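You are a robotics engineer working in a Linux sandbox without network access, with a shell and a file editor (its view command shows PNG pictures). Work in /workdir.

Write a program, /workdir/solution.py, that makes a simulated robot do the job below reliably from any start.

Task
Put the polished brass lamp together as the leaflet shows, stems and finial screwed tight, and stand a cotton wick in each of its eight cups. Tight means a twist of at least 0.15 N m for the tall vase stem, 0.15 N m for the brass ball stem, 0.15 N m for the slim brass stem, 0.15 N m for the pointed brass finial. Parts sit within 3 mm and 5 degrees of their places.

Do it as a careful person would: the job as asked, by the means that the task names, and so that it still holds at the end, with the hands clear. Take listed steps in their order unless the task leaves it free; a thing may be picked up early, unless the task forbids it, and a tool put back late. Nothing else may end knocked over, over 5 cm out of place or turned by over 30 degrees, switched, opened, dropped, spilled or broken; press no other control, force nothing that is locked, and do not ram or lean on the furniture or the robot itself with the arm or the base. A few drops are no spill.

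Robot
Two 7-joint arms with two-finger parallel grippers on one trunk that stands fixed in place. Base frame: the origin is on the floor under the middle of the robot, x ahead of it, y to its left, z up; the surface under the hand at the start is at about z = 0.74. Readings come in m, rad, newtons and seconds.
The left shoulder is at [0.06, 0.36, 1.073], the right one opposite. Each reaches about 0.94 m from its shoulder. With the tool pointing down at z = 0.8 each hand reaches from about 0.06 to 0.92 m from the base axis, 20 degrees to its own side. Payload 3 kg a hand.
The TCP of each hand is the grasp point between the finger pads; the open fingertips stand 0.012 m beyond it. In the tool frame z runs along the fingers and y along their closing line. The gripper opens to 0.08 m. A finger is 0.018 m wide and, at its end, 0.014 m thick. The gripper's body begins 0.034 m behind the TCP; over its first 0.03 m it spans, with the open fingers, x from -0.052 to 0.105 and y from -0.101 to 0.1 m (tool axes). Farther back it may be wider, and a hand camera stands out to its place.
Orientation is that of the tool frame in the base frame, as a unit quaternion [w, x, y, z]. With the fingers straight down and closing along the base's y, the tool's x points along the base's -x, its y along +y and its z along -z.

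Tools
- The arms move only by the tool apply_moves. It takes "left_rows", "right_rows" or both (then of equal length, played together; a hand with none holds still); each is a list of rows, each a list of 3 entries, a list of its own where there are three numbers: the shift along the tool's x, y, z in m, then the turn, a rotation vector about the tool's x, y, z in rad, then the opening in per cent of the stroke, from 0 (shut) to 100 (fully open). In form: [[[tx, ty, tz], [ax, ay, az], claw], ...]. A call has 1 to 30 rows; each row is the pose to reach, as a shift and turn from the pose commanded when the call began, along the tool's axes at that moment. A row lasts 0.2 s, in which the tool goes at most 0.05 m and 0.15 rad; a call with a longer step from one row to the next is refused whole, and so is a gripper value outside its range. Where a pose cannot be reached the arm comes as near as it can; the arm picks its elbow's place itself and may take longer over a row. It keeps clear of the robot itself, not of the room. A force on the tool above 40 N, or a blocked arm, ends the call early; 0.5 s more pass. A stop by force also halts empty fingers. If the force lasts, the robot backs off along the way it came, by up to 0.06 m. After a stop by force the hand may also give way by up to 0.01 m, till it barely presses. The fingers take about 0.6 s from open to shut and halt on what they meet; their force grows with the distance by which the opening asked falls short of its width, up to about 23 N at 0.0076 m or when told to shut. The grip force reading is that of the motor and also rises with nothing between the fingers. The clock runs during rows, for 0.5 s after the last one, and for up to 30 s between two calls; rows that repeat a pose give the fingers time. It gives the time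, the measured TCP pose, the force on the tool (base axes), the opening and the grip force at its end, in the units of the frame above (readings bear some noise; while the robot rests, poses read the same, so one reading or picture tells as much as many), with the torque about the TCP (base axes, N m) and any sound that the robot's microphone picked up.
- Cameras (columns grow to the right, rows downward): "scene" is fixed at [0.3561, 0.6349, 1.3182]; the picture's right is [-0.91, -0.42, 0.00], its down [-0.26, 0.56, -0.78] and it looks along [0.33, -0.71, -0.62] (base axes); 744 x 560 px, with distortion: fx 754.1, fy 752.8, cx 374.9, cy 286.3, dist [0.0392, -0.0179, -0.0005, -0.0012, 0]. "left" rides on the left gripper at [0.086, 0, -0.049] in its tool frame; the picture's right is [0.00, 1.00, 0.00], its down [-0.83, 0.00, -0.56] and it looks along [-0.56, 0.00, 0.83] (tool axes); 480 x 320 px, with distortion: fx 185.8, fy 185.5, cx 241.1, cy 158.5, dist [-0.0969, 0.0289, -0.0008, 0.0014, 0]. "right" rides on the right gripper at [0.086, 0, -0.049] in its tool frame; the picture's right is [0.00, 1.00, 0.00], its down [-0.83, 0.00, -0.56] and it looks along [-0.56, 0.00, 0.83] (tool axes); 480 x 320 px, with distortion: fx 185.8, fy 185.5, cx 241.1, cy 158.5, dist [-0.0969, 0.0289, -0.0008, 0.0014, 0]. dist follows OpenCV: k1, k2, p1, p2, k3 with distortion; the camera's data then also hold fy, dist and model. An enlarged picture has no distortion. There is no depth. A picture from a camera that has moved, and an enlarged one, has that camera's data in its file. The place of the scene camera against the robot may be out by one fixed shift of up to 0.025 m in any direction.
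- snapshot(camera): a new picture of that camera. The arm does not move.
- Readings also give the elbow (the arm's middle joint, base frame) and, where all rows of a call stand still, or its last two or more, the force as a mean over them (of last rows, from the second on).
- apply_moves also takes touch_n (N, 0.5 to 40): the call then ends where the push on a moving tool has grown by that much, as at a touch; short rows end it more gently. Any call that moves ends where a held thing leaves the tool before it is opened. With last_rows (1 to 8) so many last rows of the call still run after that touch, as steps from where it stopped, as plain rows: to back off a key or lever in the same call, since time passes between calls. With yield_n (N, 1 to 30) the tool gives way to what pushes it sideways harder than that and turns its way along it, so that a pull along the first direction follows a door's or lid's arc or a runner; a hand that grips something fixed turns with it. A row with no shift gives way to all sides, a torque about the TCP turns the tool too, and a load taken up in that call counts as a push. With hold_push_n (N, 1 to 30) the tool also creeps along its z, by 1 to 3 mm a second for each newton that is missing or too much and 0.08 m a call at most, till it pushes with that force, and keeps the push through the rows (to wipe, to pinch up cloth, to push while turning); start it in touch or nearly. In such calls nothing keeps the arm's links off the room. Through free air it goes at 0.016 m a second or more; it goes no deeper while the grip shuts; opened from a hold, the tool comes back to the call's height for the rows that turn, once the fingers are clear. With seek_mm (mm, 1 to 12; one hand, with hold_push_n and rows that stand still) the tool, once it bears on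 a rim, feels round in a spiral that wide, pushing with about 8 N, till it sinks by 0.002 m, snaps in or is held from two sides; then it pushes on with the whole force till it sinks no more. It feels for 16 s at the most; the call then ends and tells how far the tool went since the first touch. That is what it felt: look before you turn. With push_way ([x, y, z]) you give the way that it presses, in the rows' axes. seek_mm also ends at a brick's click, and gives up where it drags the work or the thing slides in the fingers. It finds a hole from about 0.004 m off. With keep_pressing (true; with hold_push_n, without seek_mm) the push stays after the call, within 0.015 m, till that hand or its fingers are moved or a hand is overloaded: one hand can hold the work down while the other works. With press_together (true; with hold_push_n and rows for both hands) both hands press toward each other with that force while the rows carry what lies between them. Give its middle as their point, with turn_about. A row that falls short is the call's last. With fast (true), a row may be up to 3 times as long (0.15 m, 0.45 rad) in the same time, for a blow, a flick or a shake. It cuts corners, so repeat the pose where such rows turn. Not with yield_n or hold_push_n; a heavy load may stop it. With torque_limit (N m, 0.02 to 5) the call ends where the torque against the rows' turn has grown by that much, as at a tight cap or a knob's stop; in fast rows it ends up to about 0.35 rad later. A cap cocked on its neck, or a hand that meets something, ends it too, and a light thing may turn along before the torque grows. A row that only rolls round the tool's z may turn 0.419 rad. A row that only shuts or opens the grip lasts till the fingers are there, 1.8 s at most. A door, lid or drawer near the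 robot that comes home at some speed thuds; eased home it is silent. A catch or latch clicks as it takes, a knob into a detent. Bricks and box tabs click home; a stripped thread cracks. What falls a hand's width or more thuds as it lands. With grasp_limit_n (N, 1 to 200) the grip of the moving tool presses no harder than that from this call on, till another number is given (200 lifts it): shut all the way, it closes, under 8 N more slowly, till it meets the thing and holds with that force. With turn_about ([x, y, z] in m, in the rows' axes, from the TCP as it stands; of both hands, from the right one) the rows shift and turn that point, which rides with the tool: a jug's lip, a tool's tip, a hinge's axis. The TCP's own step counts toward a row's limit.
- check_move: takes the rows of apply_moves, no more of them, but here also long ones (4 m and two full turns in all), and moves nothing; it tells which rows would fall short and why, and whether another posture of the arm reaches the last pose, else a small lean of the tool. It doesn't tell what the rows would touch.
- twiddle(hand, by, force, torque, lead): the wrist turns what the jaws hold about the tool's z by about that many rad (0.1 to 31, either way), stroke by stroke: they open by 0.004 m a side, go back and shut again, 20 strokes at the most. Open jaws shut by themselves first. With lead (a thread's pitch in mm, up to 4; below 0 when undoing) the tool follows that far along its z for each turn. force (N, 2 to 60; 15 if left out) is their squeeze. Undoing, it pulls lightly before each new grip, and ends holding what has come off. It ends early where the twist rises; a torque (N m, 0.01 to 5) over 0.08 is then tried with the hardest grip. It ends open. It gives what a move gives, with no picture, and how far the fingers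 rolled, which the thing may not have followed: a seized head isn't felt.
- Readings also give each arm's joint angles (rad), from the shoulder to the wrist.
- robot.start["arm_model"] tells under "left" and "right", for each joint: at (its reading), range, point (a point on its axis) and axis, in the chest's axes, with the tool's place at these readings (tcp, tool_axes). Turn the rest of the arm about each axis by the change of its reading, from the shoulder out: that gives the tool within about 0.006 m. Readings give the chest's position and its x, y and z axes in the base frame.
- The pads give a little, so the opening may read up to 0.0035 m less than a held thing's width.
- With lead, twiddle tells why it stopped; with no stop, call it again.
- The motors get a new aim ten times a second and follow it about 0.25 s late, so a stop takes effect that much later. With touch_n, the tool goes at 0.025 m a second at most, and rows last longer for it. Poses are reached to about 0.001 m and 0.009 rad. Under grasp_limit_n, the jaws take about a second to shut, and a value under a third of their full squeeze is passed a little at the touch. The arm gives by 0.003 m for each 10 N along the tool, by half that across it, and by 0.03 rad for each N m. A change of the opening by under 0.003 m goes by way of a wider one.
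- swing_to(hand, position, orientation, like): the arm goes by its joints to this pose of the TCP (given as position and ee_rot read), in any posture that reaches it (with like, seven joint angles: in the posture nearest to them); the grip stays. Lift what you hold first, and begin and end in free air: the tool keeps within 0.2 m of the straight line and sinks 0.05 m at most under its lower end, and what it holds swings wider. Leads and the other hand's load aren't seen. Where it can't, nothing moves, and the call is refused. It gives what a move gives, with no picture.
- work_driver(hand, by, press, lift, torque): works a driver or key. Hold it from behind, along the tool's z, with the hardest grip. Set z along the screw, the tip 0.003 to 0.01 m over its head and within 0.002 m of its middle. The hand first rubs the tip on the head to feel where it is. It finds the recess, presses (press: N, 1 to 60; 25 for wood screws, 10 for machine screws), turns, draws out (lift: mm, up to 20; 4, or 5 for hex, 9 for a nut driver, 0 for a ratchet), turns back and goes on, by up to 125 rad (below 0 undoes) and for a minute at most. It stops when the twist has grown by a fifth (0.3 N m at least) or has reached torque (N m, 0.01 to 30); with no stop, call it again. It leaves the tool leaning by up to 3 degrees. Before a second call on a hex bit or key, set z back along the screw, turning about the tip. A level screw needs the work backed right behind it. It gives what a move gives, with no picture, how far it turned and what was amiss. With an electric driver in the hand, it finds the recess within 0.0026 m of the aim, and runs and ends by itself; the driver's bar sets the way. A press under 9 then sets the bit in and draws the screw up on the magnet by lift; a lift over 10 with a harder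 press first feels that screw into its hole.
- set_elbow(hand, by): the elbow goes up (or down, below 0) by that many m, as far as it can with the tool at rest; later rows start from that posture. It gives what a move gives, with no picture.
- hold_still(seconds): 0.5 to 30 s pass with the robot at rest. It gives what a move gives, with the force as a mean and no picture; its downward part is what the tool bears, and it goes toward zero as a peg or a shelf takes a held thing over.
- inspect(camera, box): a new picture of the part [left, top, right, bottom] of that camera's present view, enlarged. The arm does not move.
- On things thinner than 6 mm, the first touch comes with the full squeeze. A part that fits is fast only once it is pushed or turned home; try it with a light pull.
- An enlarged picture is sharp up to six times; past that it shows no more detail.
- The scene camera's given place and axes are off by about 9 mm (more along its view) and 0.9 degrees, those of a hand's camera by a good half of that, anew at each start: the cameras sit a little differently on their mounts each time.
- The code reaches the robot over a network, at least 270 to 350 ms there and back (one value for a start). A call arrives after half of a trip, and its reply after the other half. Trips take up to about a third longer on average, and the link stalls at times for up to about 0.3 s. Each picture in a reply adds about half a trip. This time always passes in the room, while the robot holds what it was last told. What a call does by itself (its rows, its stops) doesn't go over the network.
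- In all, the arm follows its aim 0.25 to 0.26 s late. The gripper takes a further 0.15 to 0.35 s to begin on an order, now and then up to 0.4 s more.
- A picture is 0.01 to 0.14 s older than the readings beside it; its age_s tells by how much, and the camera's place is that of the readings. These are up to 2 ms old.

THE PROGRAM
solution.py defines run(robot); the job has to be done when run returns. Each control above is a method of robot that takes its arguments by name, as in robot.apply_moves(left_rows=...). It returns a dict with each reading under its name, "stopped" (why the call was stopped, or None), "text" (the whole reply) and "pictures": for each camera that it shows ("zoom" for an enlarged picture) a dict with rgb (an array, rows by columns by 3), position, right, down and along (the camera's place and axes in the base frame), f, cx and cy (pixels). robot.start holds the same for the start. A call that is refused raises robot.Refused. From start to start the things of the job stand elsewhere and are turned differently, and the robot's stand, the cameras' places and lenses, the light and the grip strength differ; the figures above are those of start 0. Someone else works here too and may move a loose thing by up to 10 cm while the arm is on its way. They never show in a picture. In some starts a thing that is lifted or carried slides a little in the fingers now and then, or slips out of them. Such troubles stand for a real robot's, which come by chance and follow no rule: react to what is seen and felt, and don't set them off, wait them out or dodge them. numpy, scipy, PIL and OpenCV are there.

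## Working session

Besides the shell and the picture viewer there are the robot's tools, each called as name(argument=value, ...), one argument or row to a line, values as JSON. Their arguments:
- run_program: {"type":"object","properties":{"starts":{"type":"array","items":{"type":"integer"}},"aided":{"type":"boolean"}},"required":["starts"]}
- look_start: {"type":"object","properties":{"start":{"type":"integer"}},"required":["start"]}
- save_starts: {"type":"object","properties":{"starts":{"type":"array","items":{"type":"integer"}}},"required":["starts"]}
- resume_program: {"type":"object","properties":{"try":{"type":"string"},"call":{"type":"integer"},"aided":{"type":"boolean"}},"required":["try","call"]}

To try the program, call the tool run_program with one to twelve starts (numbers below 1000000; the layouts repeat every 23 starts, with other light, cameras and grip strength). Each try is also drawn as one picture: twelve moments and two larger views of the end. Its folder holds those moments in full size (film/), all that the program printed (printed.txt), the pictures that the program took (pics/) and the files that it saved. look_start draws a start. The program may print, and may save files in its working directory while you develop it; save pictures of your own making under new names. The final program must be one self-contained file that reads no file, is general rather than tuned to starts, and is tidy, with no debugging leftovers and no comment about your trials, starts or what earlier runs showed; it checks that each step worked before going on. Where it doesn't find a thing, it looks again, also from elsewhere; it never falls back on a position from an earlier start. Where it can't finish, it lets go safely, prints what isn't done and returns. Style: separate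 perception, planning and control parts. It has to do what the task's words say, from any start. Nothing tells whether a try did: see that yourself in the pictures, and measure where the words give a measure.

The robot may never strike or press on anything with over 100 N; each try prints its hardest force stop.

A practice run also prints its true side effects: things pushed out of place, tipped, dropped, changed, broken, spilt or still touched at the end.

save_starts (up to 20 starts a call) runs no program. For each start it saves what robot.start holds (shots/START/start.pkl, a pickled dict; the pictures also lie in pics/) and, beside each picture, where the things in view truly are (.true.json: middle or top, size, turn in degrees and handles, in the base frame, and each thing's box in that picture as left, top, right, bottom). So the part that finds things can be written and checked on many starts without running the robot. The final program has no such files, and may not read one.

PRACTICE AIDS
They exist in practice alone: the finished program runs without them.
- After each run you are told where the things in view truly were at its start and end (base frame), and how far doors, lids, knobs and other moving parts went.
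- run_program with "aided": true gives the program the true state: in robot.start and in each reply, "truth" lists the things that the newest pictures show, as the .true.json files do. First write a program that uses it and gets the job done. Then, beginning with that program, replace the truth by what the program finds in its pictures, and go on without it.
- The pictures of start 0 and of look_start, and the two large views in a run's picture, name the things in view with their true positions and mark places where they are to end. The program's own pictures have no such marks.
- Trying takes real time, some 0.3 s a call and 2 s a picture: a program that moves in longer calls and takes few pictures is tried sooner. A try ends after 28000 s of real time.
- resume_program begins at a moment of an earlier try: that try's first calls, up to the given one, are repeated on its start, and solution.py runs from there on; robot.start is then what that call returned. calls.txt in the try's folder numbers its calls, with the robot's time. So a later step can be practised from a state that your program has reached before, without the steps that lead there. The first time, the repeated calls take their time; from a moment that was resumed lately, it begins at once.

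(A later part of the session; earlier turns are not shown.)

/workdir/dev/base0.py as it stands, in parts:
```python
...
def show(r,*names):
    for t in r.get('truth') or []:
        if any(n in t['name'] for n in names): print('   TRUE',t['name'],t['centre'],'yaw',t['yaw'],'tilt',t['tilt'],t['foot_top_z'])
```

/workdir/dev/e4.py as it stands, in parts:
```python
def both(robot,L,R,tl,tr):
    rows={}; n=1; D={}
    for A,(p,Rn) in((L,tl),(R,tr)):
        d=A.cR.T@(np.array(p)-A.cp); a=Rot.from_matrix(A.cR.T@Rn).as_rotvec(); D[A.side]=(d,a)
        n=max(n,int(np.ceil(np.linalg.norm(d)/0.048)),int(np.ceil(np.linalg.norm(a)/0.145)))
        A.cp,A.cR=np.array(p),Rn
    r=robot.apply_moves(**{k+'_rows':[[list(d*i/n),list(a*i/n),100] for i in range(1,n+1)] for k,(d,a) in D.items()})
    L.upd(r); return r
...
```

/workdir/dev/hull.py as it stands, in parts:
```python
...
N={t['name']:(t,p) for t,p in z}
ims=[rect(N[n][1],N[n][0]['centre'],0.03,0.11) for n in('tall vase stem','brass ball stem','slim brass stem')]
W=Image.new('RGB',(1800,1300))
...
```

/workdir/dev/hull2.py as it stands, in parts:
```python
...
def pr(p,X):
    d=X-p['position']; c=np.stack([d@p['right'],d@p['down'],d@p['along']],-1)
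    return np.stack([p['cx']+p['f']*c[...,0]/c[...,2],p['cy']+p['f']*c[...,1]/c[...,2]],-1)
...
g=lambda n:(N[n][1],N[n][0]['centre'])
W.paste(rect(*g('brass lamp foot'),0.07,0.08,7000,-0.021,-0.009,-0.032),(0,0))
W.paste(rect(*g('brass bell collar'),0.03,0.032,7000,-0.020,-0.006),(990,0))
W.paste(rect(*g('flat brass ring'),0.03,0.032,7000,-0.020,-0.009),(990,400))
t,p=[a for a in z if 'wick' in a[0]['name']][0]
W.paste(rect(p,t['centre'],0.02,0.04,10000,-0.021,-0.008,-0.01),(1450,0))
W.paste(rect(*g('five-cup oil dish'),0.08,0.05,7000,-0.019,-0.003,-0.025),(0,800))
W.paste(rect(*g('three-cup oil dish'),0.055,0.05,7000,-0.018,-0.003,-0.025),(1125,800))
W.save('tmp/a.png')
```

```bash
cd /workdir; cat > src/a_head.py <<'E'
"""Put the brass oil lamp together and stand a cotton wick in each of its cups.

The file has five parts: the lamp's parts, perception, planning, control and
the job itself. Lengths are in metres, except in outlines, which are in mm.
"""

import itertools
from dataclasses import dataclass, field, replace

import cv2
import numpy as np
from scipy import ndimage
from scipy.optimize import linear_sum_assignment
from scipy.spatial import cKDTree
from scipy.spatial.transform import Rotation

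MM = 0.001
UP = np.array([0.0, 0.0, 1.0])
TABLE_Z = 0.74
SIDES = ("left", "right")


class Trouble(Exception):
    """A step could not be done."""


def unit(vector):
    return vector / np.maximum(np.linalg.norm(vector, axis=-1, keepdims=True), 1e-12)


def turn(rotation_vector):
    return Rotation.from_rotvec(rotation_vector).as_matrix()


def wrap(angle, period=2 * np.pi):
    return (angle + period / 2) % period - period / 2


@dataclass(frozen=True)
class Pose:
    """A place and the matrix whose columns are the axes there."""

    at: np.ndarray
    axes: np.ndarray = field(default_factory=lambda: np.eye(3))

    def __matmul__(self, other):
        return Pose(self.outward(other.at), self.axes @ other.axes)

    def outward(self, points):
        return points @ self.axes.T + self.at

    def inward(self, points):
        return (points - self.at) @ self.axes

    def inverse(self):
        return Pose(-self.at @ self.axes, self.axes.T)

    def shifted(self, shift):
        return Pose(self.at + shift, self.axes)

    @property
    def tilt(self):
        return np.arccos(np.clip(self.axes[2, 2], -1, 1))

    @property
    def yaw(self):
        return np.arctan2(self.axes[1, 0] - self.axes[0, 1], self.axes[0, 0] + self.axes[1, 1])


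def upright(x, y, z, yaw=0.0):
    return Pose(np.array([x, y, z], float), turn(UP * yaw))

E
cat > src/b_parts.py <<'E'

# --------------------------------------------------------------------------
# The lamp's parts
# --------------------------------------------------------------------------

class Solid:
    """A body of revolution. Its outline (radius, height) runs from the bottom out, up and back in."""

    CELL = 0.25 * MM

    def __init__(self, outline, at=(0.0, 0.0, 0.0), blind=None):
        self.outline = np.array(outline, float) * MM
        self.at = np.array(at, float)
        self.blind = blind
        steps = np.diff(self.outline, axis=0)
        self.lengths = np.linalg.norm(steps, axis=1)
        self.normals = np.c_[steps[:, 1], -steps[:, 0]] / self.lengths[:, None]
        before, after = self.normals[:-1], self.normals[1:]
        self.bends = np.arctan2(before[:, 0] * after[:, 1] - before[:, 1] * after[:, 0], (before * after).sum(1))
        self.radius, self.height = self.outline.max(0)
        filled = np.zeros((int(self.height / self.CELL) + 6, int(self.radius / self.CELL) + 6), np.uint8)
        corners = np.round((self.outline / self.CELL + (0, 2)) * 16).astype(np.int32)
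        cv2.fillPoly(filled, [corners], 1, shift=4)
        self.core = cv2.erode(filled, np.ones((3, 3), np.uint8)) > 0

    def holds(self, points):
        """Tell which points lie inside the body."""
        local = points - self.at
        column = (np.hypot(local[..., 0], local[..., 1]) / self.CELL + 0.5).astype(int)
        row = (local[..., 2] / self.CELL + 2.5).astype(int)
        return self.core[np.clip(row, 0, len(self.core) - 1), np.minimum(column, self.core.shape[1] - 1)]

    def hides(self, points, eye):
        """Tell which points the body hides from the eye."""
        reach = np.hypot(self.radius, self.height / 2)
        ways = unit(eye - points)
        offsets = self.at + UP * self.height / 2 - points
        middle = (offsets * ways).sum(1)
        half = np.sqrt(np.maximum(reach ** 2 - (offsets ** 2).sum(1) + middle ** 2, 0))
        first, last = np.maximum(middle - half, MM), middle + half
        near = last > first
        hidden = np.zeros(len(points), bool)
        if near.any():
            along = np.linspace(first[near], last[near], int(np.clip(reach / MM * 1.5, 24, 80)), axis=1)
            hidden[near] = self.holds(points[near, None] + along[..., None] * ways[near, None]).any(1)
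        return hidden

    def edges(self, eye, spacing):
        """Points on the creases and the limb as the eye sees them: places, tangents, outward ways, is-limb."""
        local = eye - self.at
        distance, bearing = max(np.hypot(local[0], local[1]), 1e-6), np.arctan2(local[1], local[0])
        radial, axial = self.normals.T
        level = axial * (local[2] - self.outline[:-1, 1]) - radial * self.outline[:-1, 0]
        rows = []
        for i, (radius, height) in enumerate(self.outline[1:-1]):
            if radius < 0.5 * MM:
                continue
            count = max(12, int(2 * np.pi * radius / spacing))
            angles = (np.arange(count) + 0.5) * 2 * np.pi / count
            front = radial[i:i + 2, None] * distance * np.cos(angles) + level[i:i + 2, None] > 0
            limb = (front[0] != front[1]) & (self.bends[i] > 0)
            keep = limb | (front.all(0) & (abs(self.bends[i]) > 0.7))
            outward = unit(self.normals[i] + self.normals[i + 1])
            rows += [(a, radius, height, 0, 0, 1, *outward, edge) for a, edge in zip(angles[keep], limb[keep])]
        for i in np.flatnonzero(abs(level) < radial * distance):
            angle = np.arccos(-level[i] / (radial[i] * distance))
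            count = int(self.lengths[i] / spacing + 0.7)
            step = self.outline[i + 1] - self.outline[i]
            for share, side in itertools.product((np.arange(count) + 0.5) / max(count, 1), (-1, 1)):
                rows.append((side * angle, *(self.outline[i] + share * step), *unit(step), 0, *self.normals[i], 1))
        rows = np.array(rows, float).reshape(-1, 9)
        if self.blind is not None:
            rows = rows[abs(wrap(rows[:, 0] + bearing - self.blind[0])) > self.blind[1]]
        cos, sin = np.cos(rows[:, 0] + bearing), np.sin(rows[:, 0] + bearing)
        places = np.c_[rows[:, 1] * cos, rows[:, 1] * sin, rows[:, 2]] + self.at
        tangents = np.c_[rows[:, 3] * cos - rows[:, 5] * sin, rows[:, 3] * sin + rows[:, 5] * cos, rows[:, 4]]
        return places, tangents, np.c_[rows[:, 6] * cos, rows[:, 6] * sin, rows[:, 7]], rows[:, 8] > 0

    def rings(self, count):
        """The outline's corners swept round the axis, as circles of so many points."""
        angles = np.arange(count) * 2 * np.pi / count
        radii, heights = self.outline[:, :1], self.outline[:, 1:]
        return np.stack([radii * np.cos(angles), radii * np.sin(angles), heights + 0 * angles], -1) + self.at


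@dataclass(frozen=True, eq=False)
class Part:
    """A kind of part. The seat is the height at which the next part rests on it."""

    name: str
    solids: tuple
    seat: float = 0.0
    grip_height: float = 0.0
    grip_width: float = 0.0
    lead: float = 0.0
    cups: tuple = ()

    @property
    def height(self):
        return max(solid.at[2] + solid.height for solid in self.solids)

    @property
    def radius(self):
        spout = SPOUT if self.cups else 0.0
        return max(np.hypot(*solid.at[:2]) + solid.radius for solid in self.solids) + spout


def stud(diameter, base, top):
    chamfer = 0.12 * diameter
    return [(diameter / 2, base), (diameter / 2, top - chamfer), (diameter / 2 - chamfer, top), (0, top)]


def dish(name, bowl, count, ring, bore):
    """An oil dish: a hub in a bowl, with cups round its rim."""
    hub = [(15.0, 9.5), (12.7, 12.5), (12.7, 28), (bore / 2, 28), (bore / 2, 0)]
    angles = np.arange(count) * 2 * np.pi / count
    places = [np.array([ring * np.cos(a), ring * np.sin(a), CUP_BASE]) * MM for a in angles]
    solids = [Solid([(bore / 2, 0)] + bowl + hub)]
    solids += [Solid(CUP, place, (angle, 1.0)) for place, angle in zip(places, angles)]
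    floors = tuple(place + UP * CUP[-1][1] * MM for place in places)
    return Part(name, tuple(solids), 28 * MM, 32 * MM, 25.4 * MM, cups=floors)


SPOUT = 8 * MM
CUP_BASE = 10.0
CUP = [(0, 0), (10.5, 0), (13.5, 4), (15, 10.5), (13, 10.5), (10.5, 3), (0, 3)]

FOOT = Part("lamp foot", (Solid(
    [(0, 0), (68, 0), (68, 4), (62.5, 5.5), (62, 9.5), (56, 14), (46, 21), (37, 29), (31, 37), (29.5, 41),
     (31, 43), (31, 45)] + stud(12, 45, 76)),), 45 * MM, 52 * MM, 62 * MM)
COLLAR = Part("bell collar", (Solid(
    [(6.5, 0), (28, 0), (28, 7), (24, 14), (16.5, 20), (6.5, 20), (6.5, 0)]),), 20 * MM, 13.5 * MM, 56 * MM)
VASE = Part("tall vase stem", (Solid(
    [(0, 0), (16, 0), (16, 4), (13.5, 7), (16.5, 14), (18.5, 24), (17, 35), (13.5, 46), (12, 53), (16, 58.5),
     (16, 65)] + stud(10, 65, 90)),), 65 * MM, 62 * MM, 32 * MM, 1.75)
RING = Part("flat ring", (Solid(
    [(5.5, 0), (21, 0), (28, 3), (28, 10), (21, 13), (14, 14), (5.5, 14), (5.5, 0)]),), 14 * MM, 13.5 * MM, 56 * MM)
BALL = Part("ball stem", (Solid(
    [(0, 0), (15, 0), (15, 3), (16.5, 6), (20, 12), (21.7, 20), (20, 28), (16.5, 34), (14.5, 37),
     (16, 40)] + stud(8, 40, 79)),), 40 * MM, 47 * MM, 32 * MM, 1.5)
DISH5 = dish("five-cup dish", [(25, 0), (38, 5), (47, 13), (50, 19.5), (47, 19.5), (43, 13), (35, 8), (24, 5)],
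             5, 62, 9)
SLIM = Part("slim stem", (Solid(
    [(0, 0), (13.2, 0), (13.2, 6), (11.5, 8), (11.5, 26), (14, 31), (11.5, 36), (11.5, 55), (15, 58),
     (15, 62)] + stud(6, 62, 101)),), 62 * MM, 68 * MM, 30 * MM, 1.25)
DISH3 = dish("three-cup dish", [(17, 0), (26, 5), (31.5, 13), (33.5, 19.5), (30.5, 19.5), (28, 13), (23, 8), (18, 6)],
             3, 46, 7)
FINIAL = Part("finial", (Solid(
    [(0, 0), (12, 0), (12, 8), (14.5, 20), (13, 30), (7, 42), (1.7, 64), (0, 64)]),), 64 * MM, 31 * MM, 29 * MM, 1.0)
WICK = Part("cotton wick", (Solid(
    [(0, 0), (7, 0), (9.2, 4), (9.2, 11), (7.5, 15), (3.2, 18), (1, 35), (0, 35)]),), 0.0, 21 * MM, 18.5 * MM)
BRASS_PARTS = (FOOT, COLLAR, VASE, RING, BALL, DISH5, SLIM, DISH3, FINIAL)

E
cat > src/c_view.py <<'E'

# --------------------------------------------------------------------------
# Perception
# --------------------------------------------------------------------------

class Camera:
    """What is learnt of a hand camera: how it sits on its mount, and what looks grey to it."""

    def __init__(self):
        self.mount = Pose(np.zeros(3))
        self.grey = np.ones(3, np.float32)


class View:
    """One picture with its camera's geometry. Blockers tell which points the robot itself hides."""

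    def __init__(self, picture, camera, blockers=()):
        self.camera = camera
        self.blockers = blockers
        self.rgb = picture["rgb"]
        self.size = np.array(self.rgb.shape[1::-1])
        axes = np.array([picture["right"], picture["down"], picture["along"]], float).T
        self.stated = Pose(np.array(picture["position"], float), Rotation.from_matrix(axes).as_matrix())
        self.focal = np.array([picture["f"], picture.get("fy", picture["f"])], float)
        self.centre = np.array([picture["cx"], picture["cy"]], float)
        self.dist = np.array(picture.get("dist", np.zeros(5)), float)

    @property
    def pose(self):
        return self.stated @ self.camera.mount

    def pixels(self, local):
        """Project points given in the camera's own frame."""
        depth = np.maximum(local[..., 2], 1e-4)
        x, y = np.clip(local[..., 0] / depth, -3, 3), np.clip(local[..., 1] / depth, -3, 3)
        if self.dist.any():
            k1, k2, p1, p2, k3 = self.dist
            square = x * x + y * y
            gain = 1 + square * (k1 + square * (k2 + square * k3))
            x, y = (x * gain + 2 * p1 * x * y + p2 * (square + 2 * x * x),
                    y * gain + p1 * (square + 2 * y * y) + 2 * p2 * x * y)
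        return np.stack([x, y], -1) * self.focal + self.centre

    def project(self, points):
        return self.pixels(self.pose.inward(points))

    def rays(self, pixels):
        """The ways in which these pixels look, in the base frame."""
        matrix = np.array([[self.focal[0], 0, self.centre[0]], [0, self.focal[1], self.centre[1]], [0, 0, 1]])
        flat = cv2.undistortPointsIter(np.array(pixels, float).reshape(-1, 1, 2), matrix, self.dist, None, None,
                                       (cv2.TERM_CRITERIA_COUNT, 20, 0))[:, 0]
        return unit(np.c_[flat, np.ones(len(flat))] @ self.pose.axes.T).reshape(*np.shape(pixels)[:-1], 3)

    def scale(self, point):
        """Pixels to the metre at this point."""
        return self.focal[0] / max(self.pose.inward(point)[2], 0.02)

    def shows(self, points, border=2):
        pixels = self.project(points)
        shown = ((pixels >= border) & (pixels < self.size - 1 - border)).all(-1)
        for blocker in self.blockers:
            shown &= ~blocker.hides(points, self.pose.at)
        return shown

    def colours(self, blur=0.0):
        balanced = self.rgb.astype(np.float32) / self.camera.grey
        return cv2.GaussianBlur(balanced, (0, 0), blur) if blur else balanced

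    def brass(self):
        """How much each pixel looks like brass, from 0 to 1."""
        red, green, blue = np.moveaxis(self.colours(0.7), -1, 0)
        yellow = (green - blue) / (red + green + blue + 25)
        redness = (red - green) / (np.abs(red - blue) + 10)
        brass = np.clip((yellow - 0.07) / 0.07, 0, 1) * np.clip((0.56 - redness + (yellow - 0.12) * 2) / 0.1, 0, 1)
        glare = (self.rgb[..., 0] >= 250) & (self.rgb[..., 1] >= 235)
        labels, count = ndimage.label(glare)
        if count:
            grown = ndimage.grey_dilation(labels, size=(5, 5)) * ~glare
            warm = ndimage.mean((red - blue) / (red + 20), grown, np.arange(1, count + 1))
            brass[np.r_[False, warm > 0.25][labels]] = 1
        return brass

    def features(self):
        """Brightness and yellowness, scaled so that an edge counts alike in both."""
        red, green, blue = np.moveaxis(self.colours(0.8), -1, 0)
        total = red + green + blue
        return np.dstack([0.5 * np.log(total + 90), 2.5 * (green - blue) / (total + 45)])


def sample(image, pixels):
    """Read an image between its pixels."""
    flat = pixels.reshape(-1, 2).astype(np.float32)
    padded = np.resize(flat, (-(-max(len(flat), 1) // 256), 256, 2))
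    values = cv2.remap(image, padded, None, cv2.INTER_LINEAR, borderMode=cv2.BORDER_REPLICATE)
    return values.reshape(-1, *image.shape[2:])[:len(flat)].reshape(*pixels.shape[:-1], *image.shape[2:])


@dataclass
class Model:
    """Solids that move as one, and where they are."""

    solids: tuple
    pose: Pose

    def hides(self, points, eye):
        points, eye = self.pose.inward(points), self.pose.inward(eye)
        return np.any([solid.hides(points, eye) for solid in self.solids], axis=0)

    def edges(self, view, others=()):
        """The edges in view: points in the model's frame, outward normals in the picture, is-limb."""
        eye = view.pose.at
        spacing = max(6 / view.scale(self.pose.at), 0.8 * MM)
        found = [solid.edges(self.pose.inward(eye), spacing) for solid in self.solids]
        points, tangents, outward, limb = (np.concatenate(column) for column in zip(*found))
        places = self.pose.outward(points)
        keep = view.shows(places, 4)
        for model in (self, *others):
            keep[keep] = ~model.hides(places[keep], eye)
        pixels = view.project(places[keep])
        along = unit(view.project(self.pose.outward(points[keep] + 1e-4 * tangents[keep])) - pixels)
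        normals = np.c_[along[:, 1], -along[:, 0]]
        away = view.project(self.pose.outward(points[keep] + 1e-4 * outward[keep])) - pixels
        return points[keep], normals * np.where((normals * away).sum(1) < 0, -1, 1)[:, None], limb[keep]

    def silhouette(self, view):
        mask = np.zeros(view.size[::-1], np.uint8)
        for solid in self.solids:
            rings = np.round(view.project(self.pose.outward(solid.rings(24))) * 8).astype(np.int32)
            for i in range(len(rings) - 1):
                cv2.fillConvexPoly(mask, cv2.convexHull(rings[i:i + 2].reshape(-1, 2)), 1, shift=3)
        return mask


def find_edges(features, pixels, normals, reach):
    """Look along each normal for the clearest edge near by. Gives its offset in pixels and its clearness."""
    count = int(reach) + 2
    offsets = np.arange(-count, count + 1.0)
    across = np.array([-2.0, 0.0, 2.0])[:, None, None, None] * np.c_[normals[:, 1], -normals[:, 0]][:, None]
    strips = sample(features, pixels[:, None] + offsets[:, None] * normals[:, None] + across).mean(0)
    slopes = np.linalg.norm(strips[:, 2:] - strips[:, :-2], axis=-1) / 2
    before, here, after = slopes[:, :-2], slopes[:, 1:-1], slopes[:, 2:]
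    merit = np.sqrt(here) * ((here >= before) & (here > after)) / (1 + (offsets[2:-2] / (0.8 * reach)) ** 2)
    rows, best = np.arange(len(pixels)), merit.argmax(1)
    before, here, after = before[rows, best], here[rows, best], after[rows, best]
    fraction = np.clip(0.5 * (after - before) / np.maximum(2 * here - before - after, 1e-6), -0.5, 0.5)
    return offsets[2:-2][best] + fraction, np.clip((here - 0.006) / 0.018, 0, 1) * (merit[rows, best] > 0)


class Trace:
    """A model's edges matched to those of one picture."""

    def __init__(self, view, features, model, reach, others=()):
        self.view = view
        self.points, self.normals, self.limb = model.edges(view, others)
        self.scale = view.scale(model.pose.at)
        pixels = view.project(model.pose.outward(self.points))
        self.reach = np.clip(reach * self.scale, 2.5, 30)
        offsets, self.clear = find_edges(features, pixels, self.normals, self.reach)
        self.found = pixels + offsets[:, None] * self.normals

    def misses(self, pose):
        """How far each edge in the picture lies outside the model's, in metres at the model."""
        return ((self.found - self.view.project(pose.outward(self.points))) * self.normals).sum(1) / self.scale

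    def support(self, pose, tolerance=0.6 * MM):
        """The share of the model's limb that the picture bears out."""
        close = abs(self.misses(pose)) < max(tolerance, 1.0 / self.scale)
        return (self.clear * close)[self.limb].sum() / max(self.limb.sum(), 20)


def solve(misses, weights, widths, priors, rounds=4):
    """Robust least squares. The unknowns start at zero, and each is held there by its prior deviation."""
    values = np.zeros(len(priors))
    start = misses(values)
    slopes = np.stack([(misses(1e-5 * step) - start) / 1e-5 for step in np.eye(len(priors))], 1)
    for _ in range(rounds):
        errors = start + slopes @ values
        trust = weights / (widths ** 2 + errors ** 2) ** 2 * widths ** 2 / 4
        system = slopes.T @ (slopes * trust[:, None]) + np.diag(np.asarray(priors) ** -2.0)
        values = np.linalg.solve(system, -slopes.T @ (trust * start))
    return values


def nudged(pose, step, pivot=0.0):
    """The pose after a shift and a turn (base axes) about the point at this height of its own axis."""
    centre = pose.outward(UP * pivot)
    rotation = turn(step[3:6])
    return Pose(centre + step[:3] + rotation @ (pose.at - centre), rotation @ pose.axes)


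def fit(model, views, freedom, reach=3 * MM, others=(), pivot=0.0):
    """Fit a model to pictures. Freedom lists shifts and turns (6 numbers each) by which it may be out.

    Gives the pose and the share of the model's limb that the pictures bear out.
    """
    freedom = np.array(freedom, float)
    features = [view.features() for view in views]
    pose, traces = model.pose, []
    for width in np.geomspace(max(reach, 0.8 * MM), 0.8 * MM, 5):
        traces = [Trace(view, image, Model(model.solids, pose), width, others) for view, image in zip(views, features)]
        traces = [trace for trace in traces if len(trace.points) > 8]
        if not traces:
            return model.pose, 0.0
        weights = np.concatenate([trace.clear * np.where(trace.limb, 1, 0.5) for trace in traces])
        widths = np.concatenate([np.full(len(trace.points), 0.4 * trace.reach / trace.scale) for trace in traces])

        def misses(values, pose=pose, traces=traces):
            moved = nudged(pose, values @ freedom, pivot)
            return np.concatenate([trace.misses(moved) for trace in traces])

        pose = nudged(pose, solve(misses, weights, widths, np.ones(len(freedom))) @ freedom, pivot)
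    return pose, float(np.mean([trace.support(pose) for trace in traces]))


SLIDING = np.diag([5 * MM, 5 * MM, 0, 0, 0, 0.2])[[0, 1, 5]]

E
cat > dev/lib.py <<'E'
import sys,pickle,glob,os
for f in sorted(glob.glob('/workdir/src/*.py')): exec(compile(open(f).read(),f,'exec'))
from PIL import Image,ImageDraw
np.set_printoptions(precision=4,suppress=True,linewidth=160)
BYNAME={'brass lamp foot':FOOT,'brass bell collar':COLLAR,'flat brass ring':RING,'five-cup oil dish':DISH5,'three-cup oil dish':DISH3,'cotton wick':WICK,'tall vase stem':VASE,'brass ball stem':BALL,'slim brass stem':SLIM,'pointed brass finial':FINIAL}
def tpose(t): return upright(t['centre'][0],t['centre'][1],t['foot_top_z'][0],np.radians(t['yaw']))
def overlay(view,models,k=1,col=(0,255,255)):
    im=cv2.resize(view.rgb,None,fx=k,fy=k,interpolation=cv2.INTER_CUBIC) if k!=1 else view.rgb.copy()
    for m in models:
        p,n,l=m.edges(view,[o for o in models if o is not m]); px=(view.project(m.pose.outward(p))+.5)*k-.5
        for q,li in zip(px,l): cv2.circle(im,tuple(np.round(q*8).astype(int)),6,col if li else (255,0,255),-1,cv2.LINE_AA,3)
    return im
def sheet(ims,nc=3,name='sheet',labels=None):
    h=max(i.shape[0] for i in ims); w=max(i.shape[1] for i in ims)
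    S=Image.new('RGB',(w*nc,h*((len(ims)+nc-1)//nc)))
    for k,i in enumerate(ims):
        if i.ndim==2: i=np.dstack([np.clip(i*255,0,255).astype(np.uint8)]*3)
        a=Image.fromarray(i)
        if labels: ImageDraw.Draw(a).text((3,3),str(labels[k]),fill=(0,255,0))
        S.paste(a,(k%nc*w,k//nc*h))
    S.save(f'/workdir/tmp/{name}.png')
def load9(s):
    S=pickle.load(open(f'/workdir/runs/009_start{s}/shots.pkl','rb'))
    cams={c:Camera() for c in SIDES}
    for x in S[1:]: x['view']=View(x['pic'],cams[x['cam']])
    for c in SIDES:
        px=np.concatenate([x['pic']['rgb'][:150,100:380].reshape(-1,3) for x in S[1:] if x['cam']==c and x['tag']=='survey']).astype(float)
        px=px[(px.sum(1)>90)&(px.sum(1)<400)]
        g=np.median(px/px.mean(1,keepdims=True),0); cams[c].grey=g.astype(np.float32)
    return S[0]['truth'],S[1:],cams
E
cat > dev/t1.py <<'E'
exec(open('/workdir/dev/lib.py').read())
ims=[]
for s in (0,1,2,3,7,13,16,18):
    T,S,cams=load9(s); print(s,[c.grey for c in cams.values()])
    v=[x['view'] for x in S if x['tag']=='survey'][4 if s%2 else 7]
    ims+=[v.rgb,v.brass()]
sheet(ims,4)
E
python dev/t1.py
```

```text
0 [array([1.0045, 1.0082, 0.9901], dtype=float32), array([0.973 , 1.    , 1.0253], dtype=float32)]
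1 [array([1.    , 1.0102, 0.9915], dtype=float32), array([1.0227, 1.009 , 0.9682], dtype=float32)]
2 [array([0.9873, 1.0154, 1.    ], dtype=float32), array([0.9716, 1.0152, 1.0144], dtype=float32)]
3 [array([1.023 , 1.    , 0.9789], dtype=float32), array([1.0514, 1.006 , 0.9429], dtype=float32)]
7 [array([1.0419, 1.    , 0.9581], dtype=float32), array([1.0073, 1.0123, 0.9812], dtype=float32)]
13 [array([1.0159, 1.0049, 0.9808], dtype=float32), array([1.0091, 1.0104, 0.9811], dtype=float32)]
16 [array([1.0227, 1.    , 0.9771], dtype=float32), array([0.9917, 1.012 , 0.9957], dtype=float32)]
18 [array([1.0052, 0.996 , 1.    ], dtype=float32), array([0.9521, 1.0043, 1.0449], dtype=float32)]
```

View /workdir/tmp/sheet.png

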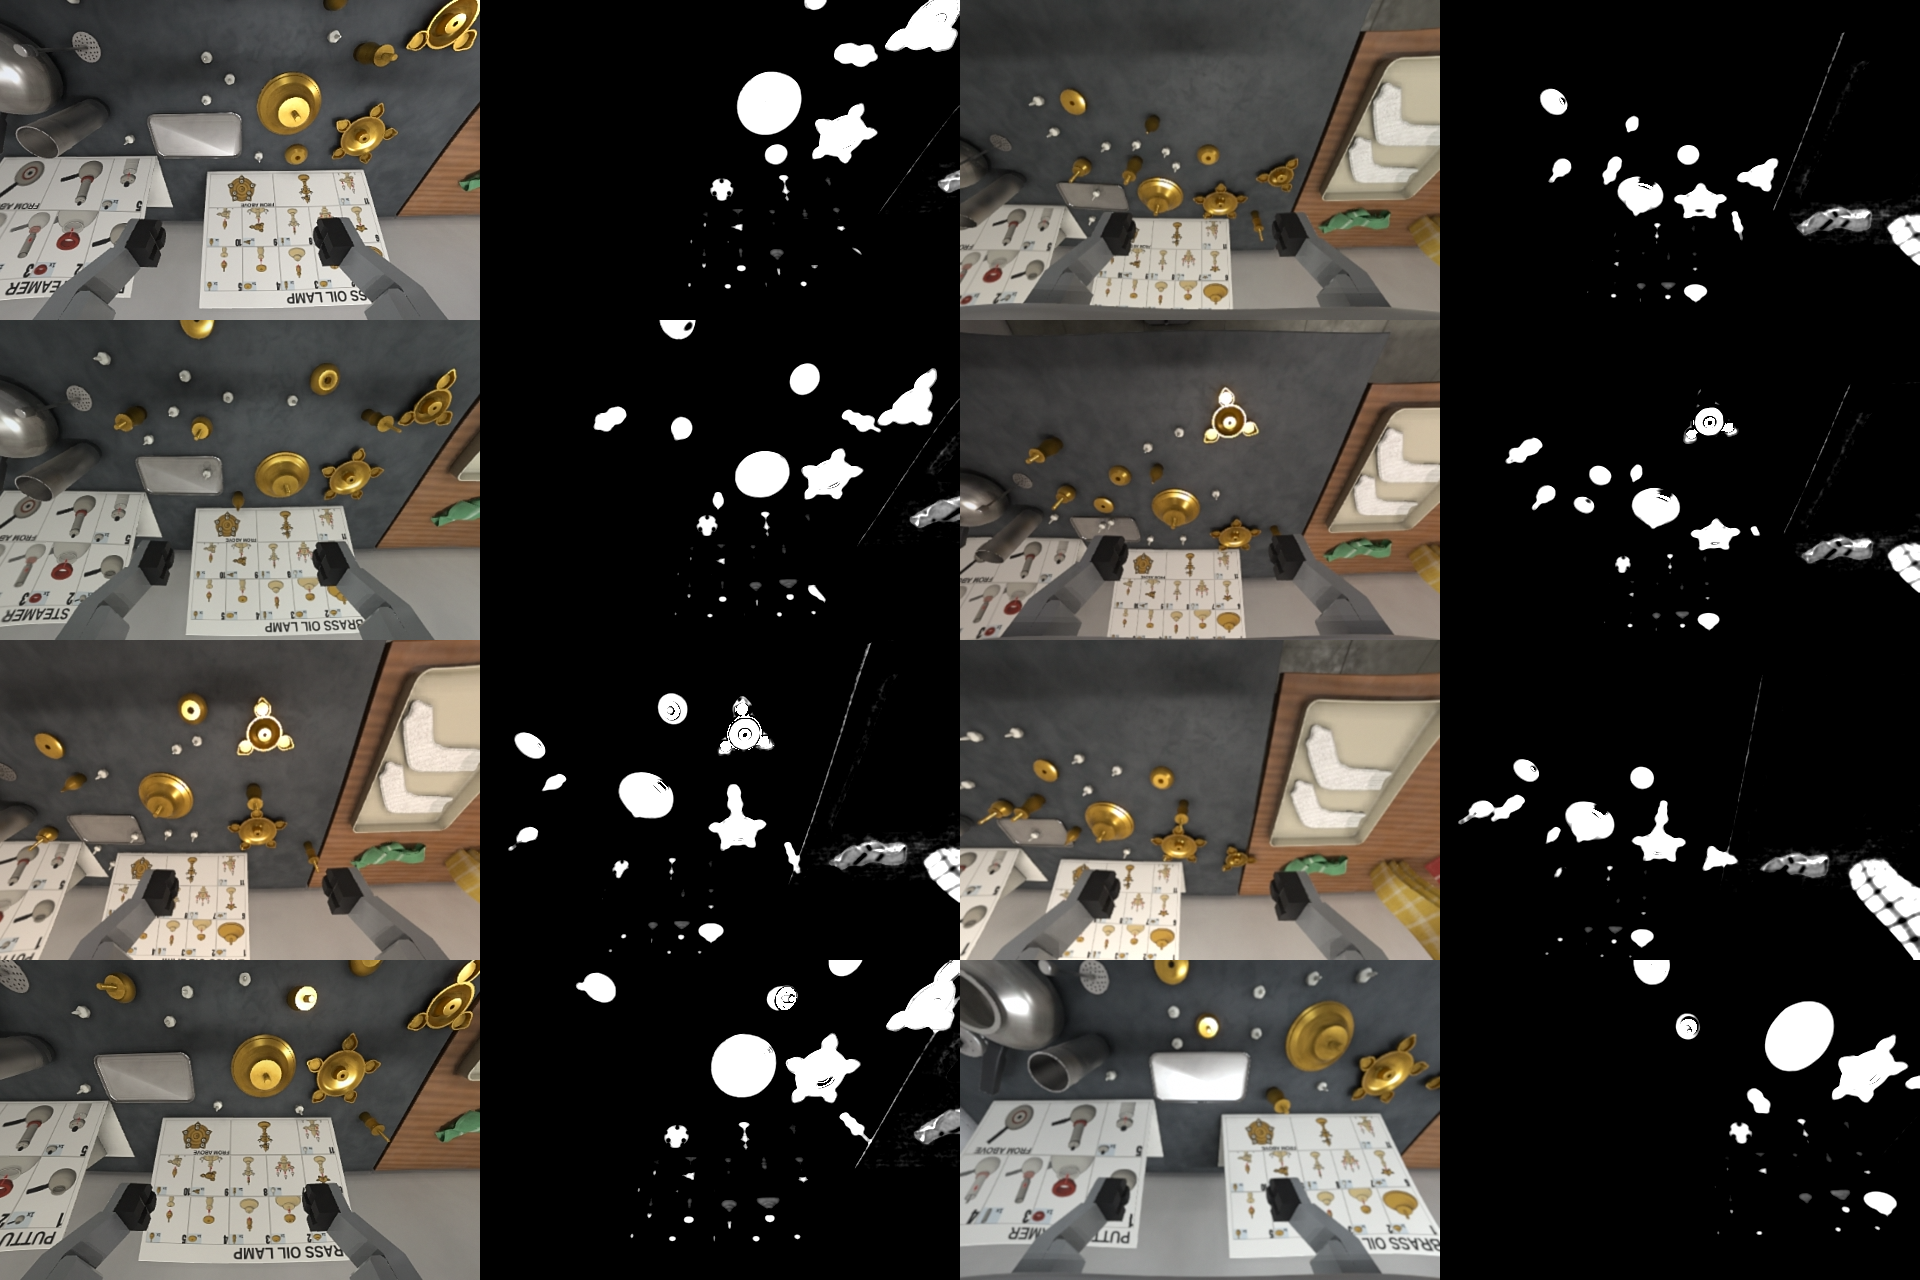

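```bash
cd /workdir; cat > src/d_find.py <<'E'

@dataclass
class Fingers:
    """The fingers and the palm of a gripper, as far as they hide things from its camera."""

    tool: Pose
    opening: float
    margin: float = 2.5 * MM

    def hides(self, points, eye):
        half = self.opening / 2
        boxes = [((-0.035, -0.1, -0.07), (0.024, 0.1, -0.036))]
        for side in (-1, 1):
            boxes.append(((-0.009, side * half, -0.012), (0.009, side * (half + 0.014), 0.012)))
            boxes.append(((-0.011, side * (half + 0.002), -0.04), (0.011, side * (half + 0.026), -0.01)))
        origin = self.tool.inward(eye)
        ways = self.tool.inward(points) - origin
        inverse = 1 / np.where(abs(ways) < 1e-9, 1e-9, ways)
        hidden = np.zeros(points.shape[:-1], bool)
        for corners in boxes:
            low = (np.min(corners, 0) - self.margin - origin) * inverse
            high = (np.max(corners, 0) + self.margin - origin) * inverse
            enter, leave = np.minimum(low, high).max(-1), np.maximum(low, high).min(-1)
            hidden |= (enter < leave) & (enter < 1) & (leave > 0)
        return hidden


@dataclass(eq=False)
class Thing:
    """A loose part, and where it was last seen."""

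    part: Part
    pose: Pose

    @property
    def model(self):
        return Model(self.part.solids, self.pose)

    @property
    def middle(self):
        return self.pose.outward(UP * self.part.height / 2)


AREA = np.array([[0.24, -0.70], [1.12, 0.70]])


def area_grid(cell, height):
    """Points over the whole work area, one to a cell."""
    x, y = np.meshgrid(*(np.arange(low, high, cell) for low, high in AREA.T), indexing="ij")
    return np.dstack([x, y, np.full_like(x, height)])


def vote(views, images, points):
    """Average what the pictures hold at these points. Steep and near views count most."""
    total, weight = np.zeros(points.shape[:-1]), np.full(points.shape[:-1], 1e-6)
    for view, image in zip(views, images):
        rays = view.pose.at - points
        share = view.shows(points) * unit(rays)[..., 2] ** 2
        total += share * sample(image, view.project(points))
        weight += share
    return total / np.maximum(weight, 0.6)


def match_silhouette(model, view, mask, reach):
    """Slide a model's silhouette over a mask. Gives how well it fits (up to 1) and the level shift there."""
    shape = model.silhouette(view)
    left, top, width, height = cv2.boundingRect(shape)
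    if width < 3 or height < 3:
        return 0.0, np.zeros(3)
    scale = view.scale(model.pose.at)
    band, slack = int(max(3, 0.007 * scale)), int(max(1, reach * scale))
    border = band + slack
    shape = np.pad(shape[top:top + height, left:left + width], band)
    near = cv2.dilate(shape, cv2.getStructuringElement(cv2.MORPH_ELLIPSE, (2 * band + 1,) * 2)) - shape
    window = np.pad(mask, border, mode="edge")[top:top + height + 2 * border, left:left + width + 2 * border]
    common, stray = (cv2.matchTemplate(window, t.astype(np.float32), cv2.TM_CCORR) for t in (shape, near))
    overlap = common / (shape.sum() + stray)
    row, column = np.unravel_index(overlap.argmax(), overlap.shape)
    middle = model.pose.outward(np.mean([s.at + UP * s.height * 0.3 for s in model.solids], axis=0))
    ray = view.rays(view.project(middle) + (column - slack, row - slack))
    return float(overlap.max()), view.pose.at + ray * (middle[2] - view.pose.at[2]) / ray[2] - middle


def best_match(part, pose, view, mask, reach):
    """Match a part that stands near this pose, trying a dish in all its turns. Gives the fit and the pose."""
    yaws = np.linspace(0, 2 * np.pi / len(part.cups), 9)[:-1] if part.cups else [0.0]
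    results = []
    for yaw in yaws:
        turned = Pose(pose.at, pose.axes @ turn(UP * yaw))
        overlap, shift = match_silhouette(Model(part.solids, turned), view, mask, reach)
        results.append((overlap, turned.shifted(shift)))
    return max(results, key=lambda result: result[0])


def clearest(views, point, count, border=18):
    """The views that show this point largest."""
    around = point + np.array([[0, 0, 0], [0, 0, 0.05], [0.02, 0, 0], [-0.02, 0, 0], [0, 0.02, 0], [0, -0.02, 0]])
    showing = [view for view in views if view.shows(around, border).all()]
    return sorted(showing, key=lambda view: np.linalg.norm(view.pose.at - point))[:count]


def brass_spots(views, masks, table):
    """Places on the table where all pictures agree that something of brass stands."""
    grid = area_grid(4 * MM, table + 8 * MM)
    agreed = vote(views, masks, grid)
    labels, count = ndimage.label(ndimage.binary_opening(agreed > 0.72, np.ones((3, 3))))
    spots = [grid[labels == label].mean(0) * (1, 1, 0) + UP * table for label in range(1, count + 1)]
    return spots, np.bincount(labels.ravel())[1:] * (4 * MM) ** 2


def find_brass(views, parts, table):
    """Tell where each of these brass parts stands. Gives the things found and how well each one fits."""
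    masks = {view: view.brass() for view in views}
    spots, areas = brass_spots(views, list(masks.values()), table)
    scores = np.zeros((len(parts), len(spots)))
    poses = {}
    for (i, part), (j, spot) in itertools.product(enumerate(parts), enumerate(spots)):
        chosen = clearest(views, spot, 6)
        if chosen and 0.2 < areas[j] / (np.pi * part.solids[0].radius ** 2) < 4:
            matches = [best_match(part, Pose(spot), view, masks[view], 0.015) for view in chosen]
            scores[i, j] = np.mean([overlap for overlap, _ in matches])
            place = np.median([pose.at for _, pose in matches], axis=0)
            poses[i, j] = Pose(place, max(matches, key=lambda match: match[0])[1].axes)
    pairs = [pair for pair in zip(*linear_sum_assignment(-scores)) if scores[pair] > 0.45]
    return [Thing(parts[i], poses[i, j]) for i, j in pairs], scores

E
sed -i 's/for x in S\[1:\]: x\[.view.\]=View(x\[.pic.\],cams\[x\[.cam.\]\])/for x in S[1:]:\n        st=x["st"];c=x["cam"];q=st[c+"_ee_rot"]\n        x["view"]=View(x["pic"],cams[c],[Fingers(Pose(np.array(st[c+"_position"]),Rotation.from_quat(q[1:]+q[:1]).as_matrix()),0.08,0.006)])/' dev/lib.py
cat > dev/t2.py <<'E'
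exec(open('/workdir/dev/lib.py').read())
import time
for s in (0,1,2,3,7,13,16,18):
    T,S,cams=load9(s); t0=time.time()
    V=[x['view'] for x in S if x['tag']=='survey']
    th,sc=find_brass(V,BRASS_PARTS,0.74)
    out=[]
    for t in th:
        tr=[x for x in T if BYNAME[x['name']] is t.part]
        i=BRASS_PARTS.index(t.part)
        out.append(f"{t.part.name[:6]}:"+(f"{np.linalg.norm(t.pose.at[:2]-tr[0]['centre'][:2])*1000:.0f}" if tr else str(t.pose.at[:2])))
    print(s,sc.shape,round(time.time()-t0,1),' '.join(out))
    if s in(0,7): print(sc.round(2))
E
python dev/t2.py
```

```text
0 (9, 10) 5.7 lamp f:7 bell c:378 tall v:6 flat r:363 ball s:8 five-c:6 slim s:3 three-:11 finial:[ 0.5191 -0.0022]
[[0.   0.   0.45 0.   0.   0.   0.96 0.74 0.   0.  ]
 [0.68 0.88 0.73 0.   0.   0.5  0.   0.   0.86 0.  ]
 [0.69 0.59 0.68 0.39 0.69 0.73 0.   0.   0.52 0.44]
 [0.68 0.89 0.72 0.   0.   0.5  0.   0.   0.87 0.  ]
 [0.88 0.68 0.68 0.48 0.66 0.61 0.   0.   0.7  0.48]
 [0.   0.23 0.51 0.   0.   0.   0.76 0.87 0.28 0.  ]
 [0.68 0.58 0.   0.47 0.81 0.73 0.   0.   0.47 0.41]
 [0.34 0.42 0.88 0.   0.   0.   0.73 0.73 0.42 0.  ]
 [0.7  0.65 0.   0.81 0.66 0.65 0.   0.   0.63 0.45]]
1 (9, 10) 5.5 lamp f:9 bell c:5 tall v:4 flat r:11 ball s:12 five-c:6 slim s:8 three-:19 finial:[0.534  0.0403]
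2 (9, 13) 6.0 lamp f:1 bell c:246 tall v:3 flat r:252 ball s:4 five-c:10 slim s:11 three-:10 finial:[ 0.8878 -0.1566]
3 (9, 10) 7.1 lamp f:4 bell c:3 tall v:4 flat r:7 ball s:5 five-c:4 slim s:3 three-:20 finial:[0.5987 0.0433]
7 (9, 10) 5.6 lamp f:6 bell c:5 tall v:8 flat r:6 ball s:6 five-c:13 slim s:10 three-:10 finial:[ 0.559  -0.2491]
[[0.   0.41 0.   0.   0.95 0.   0.74 0.   0.   0.  ]
 [0.88 0.74 0.91 0.36 0.   0.55 0.   0.65 0.   0.  ]
 [0.61 0.   0.66 0.38 0.   0.81 0.   0.61 0.65 0.44]
 [0.88 0.74 0.91 0.37 0.   0.55 0.   0.64 0.   0.  ]
 [0.74 0.68 0.72 0.45 0.   0.7  0.   0.79 0.64 0.  ]
 [0.2  0.46 0.25 0.   0.76 0.   0.84 0.   0.   0.  ]
 [0.58 0.   0.62 0.46 0.   0.79 0.   0.59 0.76 0.41]
 [0.39 0.76 0.41 0.   0.74 0.39 0.75 0.34 0.   0.  ]
 [0.69 0.   0.66 0.8  0.   0.71 0.   0.69 0.67 0.45]]
13 (9, 11) 6.4 lamp f:7 bell c:7 tall v:6 flat r:7 ball s:7 five-c:12 slim s:8 three-:7 finial:[ 0.7387 -0.2222]
16 (9, 12) 7.9 lamp f:9 bell c:317 tall v:8 flat r:316 ball s:10 five-c:9 slim s:6 three-:11 finial:[ 0.4536 -0.1035]
18 (9, 9) 6.3 lamp f:5 bell c:7 tall v:5 flat r:3 ball s:5 five-c:6 three-:12 finial:[ 0.4474 -0.0636]
scipy/ndimage/_measurements.py:810: RuntimeWarning: invalid value encountered in divide
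  return sum / np.asanyarray(count).astype(np.float64)
```

```bash
cd /workdir; python - <<'E'
import re
s=open('src/c_view.py').read()
s=s.replace("""            warm = ndimage.mean((red - blue) / (red + 20), grown, np.arange(1, count + 1))
            brass[np.r_[False, warm > 0.25][labels]] = 1
""","""            warm = ndimage.sum_labels((red - blue) / (red + 20) - 0.22, grown, np.arange(1, count + 1))
            brass[np.r_[False, warm > 0][labels]] = 1
""")
open('src/c_view.py','w').write(s)
E
cat > src/e_calib.py <<'E'

def locate(part, pose, view, reach):
    """Find a brass part that stands within reach of this pose. Gives its pose and how well it fits."""
    overlap, pose = best_match(part, pose, view, view.brass(), reach)
    pose, support = fit(Model(part.solids, pose), [view], SLIDING, 3 * MM)
    return pose, min(overlap, support)


def calibrate(sightings, table):
    """Adjust the cameras' mounts, the things' poses and the table's height till all pictures agree.

    Sightings are pairs of a view and a thing in it. Gives the table's height.
    """
    cameras = list(dict.fromkeys(view.camera for view, _ in sightings))
    things = list(dict.fromkeys(thing for _, thing in sightings))
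    features = {view: view.features() for view, _ in sightings}
    priors = np.r_[np.tile([0.006] * 3 + [0.012] * 3, len(cameras)), np.tile([0.02, 0.02, 0.2], len(things)), 0.003]
    traces = []
    for view, thing in sightings:
        pose, quality = locate(thing.part, thing.pose, view, 0.02)
        pose, _ = fit(Model(thing.part.solids, pose), [view], np.diag([5 * MM] * 3 + [0, 0, 0.1]), 2 * MM)
        if quality > 0.25:
            if thing.part.cups:
                slip = wrap(pose.yaw - thing.pose.yaw, 2 * np.pi / len(thing.part.cups))
                pose = upright(*pose.at, thing.pose.yaw + slip)
            traces.append((Trace(view, features[view], Model(thing.part.solids, pose), MM), thing))
    if not traces:
        raise Trouble("no brass part could be made out")

    for width in np.array([10, 4, 1.5, 0.8, 0.5, 0.4, 0.3]) * MM:
        if width < MM:
            traces = [(Trace(trace.view, features[trace.view], thing.model, 2.5 * width), thing)
                      for trace, thing in traces]
        mounts, poses = [camera.mount for camera in cameras], [thing.pose for thing in things]

        def misses(values, mounts=mounts, poses=poses, traces=traces):
            for camera, mount, step in zip(cameras, mounts, values[:6 * len(cameras)].reshape(-1, 6)):
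                camera.mount = mount @ Pose(step[:3], turn(step[3:]))
            for thing, pose, (x, y, yaw) in zip(things, poses, values[6 * len(cameras):-1].reshape(-1, 3)):
                thing.pose = nudged(pose, np.array([x, y, values[-1], 0, 0, yaw * bool(thing.part.cups)]))
            return np.concatenate([trace.misses(thing.pose) for trace, thing in traces])

        weights = np.concatenate([trace.clear * np.where(trace.limb, 1, 0.5) * 40 / max(len(trace.points), 40)
                                  for trace, _ in traces])
        widths = np.concatenate([np.full(len(trace.points), max(width, 0.8 / trace.scale)) for trace, _ in traces])
        values = solve(misses, weights, widths, priors)
        misses(values)
        table += values[-1]
    return table

E
cat > dev/t3.py <<'E'
exec(open('/workdir/dev/lib.py').read())
import time
ims=[];lab=[]
for s in (0,1,2,3,7,13,16,18):
    T,S,cams=load9(s); t0=time.time()
    th={t['name']:Thing(BYNAME[t['name']],tpose(t).shifted(np.array([.003,-.002,0]))) for t in T if 'wick' not in t['name']}
    sg=[(x['view'],th[x['tag'].split(' ',1)[1]]) for x in S if x['tag'].startswith(('zoom','cal')) and 'wick' not in x['tag']]
    tb=calibrate(sg,0.74)
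    print(s,round(time.time()-t0,1),'table',round(tb,4),[(c.mount.at*1000).round(1).tolist()+np.degrees(Rotation.from_matrix(c.mount.axes).as_rotvec()).round(2).tolist() for c in cams.values()])
    print('   ',[((th[t['name']].pose.at-tpose(t).at)[:2]*1000).round(1).tolist() for t in T if t['name'] in th])
    if s==int(sys.argv[1]):
        for v,t in sg[:9]+sg[10:11]+sg[15:17]: ims.append(overlay(v,[t.model])); lab.append(t.part.name)
sheet(ims,3,labels=lab)
E
python dev/t3.py 3
```

```text
0 5.7 table 0.7398 [[3.9, -0.3, 9.2, 0.08, -0.35, 0.4], [1.5, 2.9, 1.7, -0.02, 0.14, 0.34]]
    [[0.1, 0.6], [0.2, 1.0], [0.0, -0.4], [4.1, -2.4], [12.2, -0.0], [0.0, -0.3], [-0.8, 0.6], [0.4, 0.1]]
1 5.4 table 0.7387 [[0.1, -0.8, -3.9, -0.76, -0.72, 0.12], [0.5, -8.0, -10.5, 0.06, 0.27, -0.29]]
    [[1.3, -0.8], [1.0, -0.1], [0.1, -0.2], [7.1, -0.1], [-9.1, -7.0], [0.3, 1.1], [1.1, 0.2], [0.0, 0.0]]
2 6.1 table 0.7396 [[-7.4, 4.4, 0.3, -0.2, -0.27, -0.45], [-2.3, -0.3, -4.2, 0.24, 0.27, -0.33]]
    [[0.0, 0.7], [-0.3, 0.0], [0.7, -0.6], [5.8, -0.3], [11.1, 0.3], [0.6, -0.3], [0.6, -0.2], [0.4, -0.1]]
3 6.8 table 0.7398 [[1.6, 1.5, -1.4, 0.03, 0.14, 0.37], [3.6, 2.3, -8.7, 0.07, -0.58, 0.92]]
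    [[0.7, 0.5], [0.7, -0.1], [-0.8, -0.5], [6.9, 1.2], [-3.1, -11.3], [-0.3, -0.4], [-0.4, -0.5], [0.5, 0.2]]
7 6.3 table 0.7394 [[-4.4, -4.6, -0.0, 0.15, -0.06, 0.34], [-2.2, 1.0, -7.2, 0.59, -0.2, 0.52]]
    [[1.2, 0.0], [0.9, -0.0], [0.3, -0.4], [4.6, 0.0], [-4.4, -10.3], [0.3, 0.8], [0.0, -0.7], [0.0, 0.8]]
13 4.7 table 0.7398 [[4.6, -0.9, 3.8, 0.77, -0.4, -0.26], [2.6, 0.5, -8.8, 0.42, 0.12, 0.34]]
    [[-0.5, -0.3], [0.6, 0.1], [-0.1, -0.6], [5.1, 0.2], [-9.4, 8.1], [0.5, -0.0], [0.6, 0.1], [0.2, 0.3]]
16 6.4 table 0.7395 [[-4.3, 0.1, 1.4, -0.15, -0.39, -0.18], [6.6, 0.3, 1.4, 0.42, 0.26, 0.1]]
    [[-0.3, -0.4], [-0.3, 0.4], [-0.8, -0.4], [5.8, 0.4], [12.1, 0.4], [-0.2, 0.4], [-0.1, -0.7], [-0.9, 0.3]]
18 6.7 table 0.7391 [[5.6, 2.6, -0.5, 0.02, -0.17, -0.14], [1.7, 0.7, -6.3, 0.41, -0.03, 0.18]]
    [[0.6, -1.2], [-0.1, -0.2], [0.3, -0.2], [6.3, -0.9], [11.4, -3.6], [0.6, -1.3], [1.1, -0.4], [0.9, -1.3]]
```

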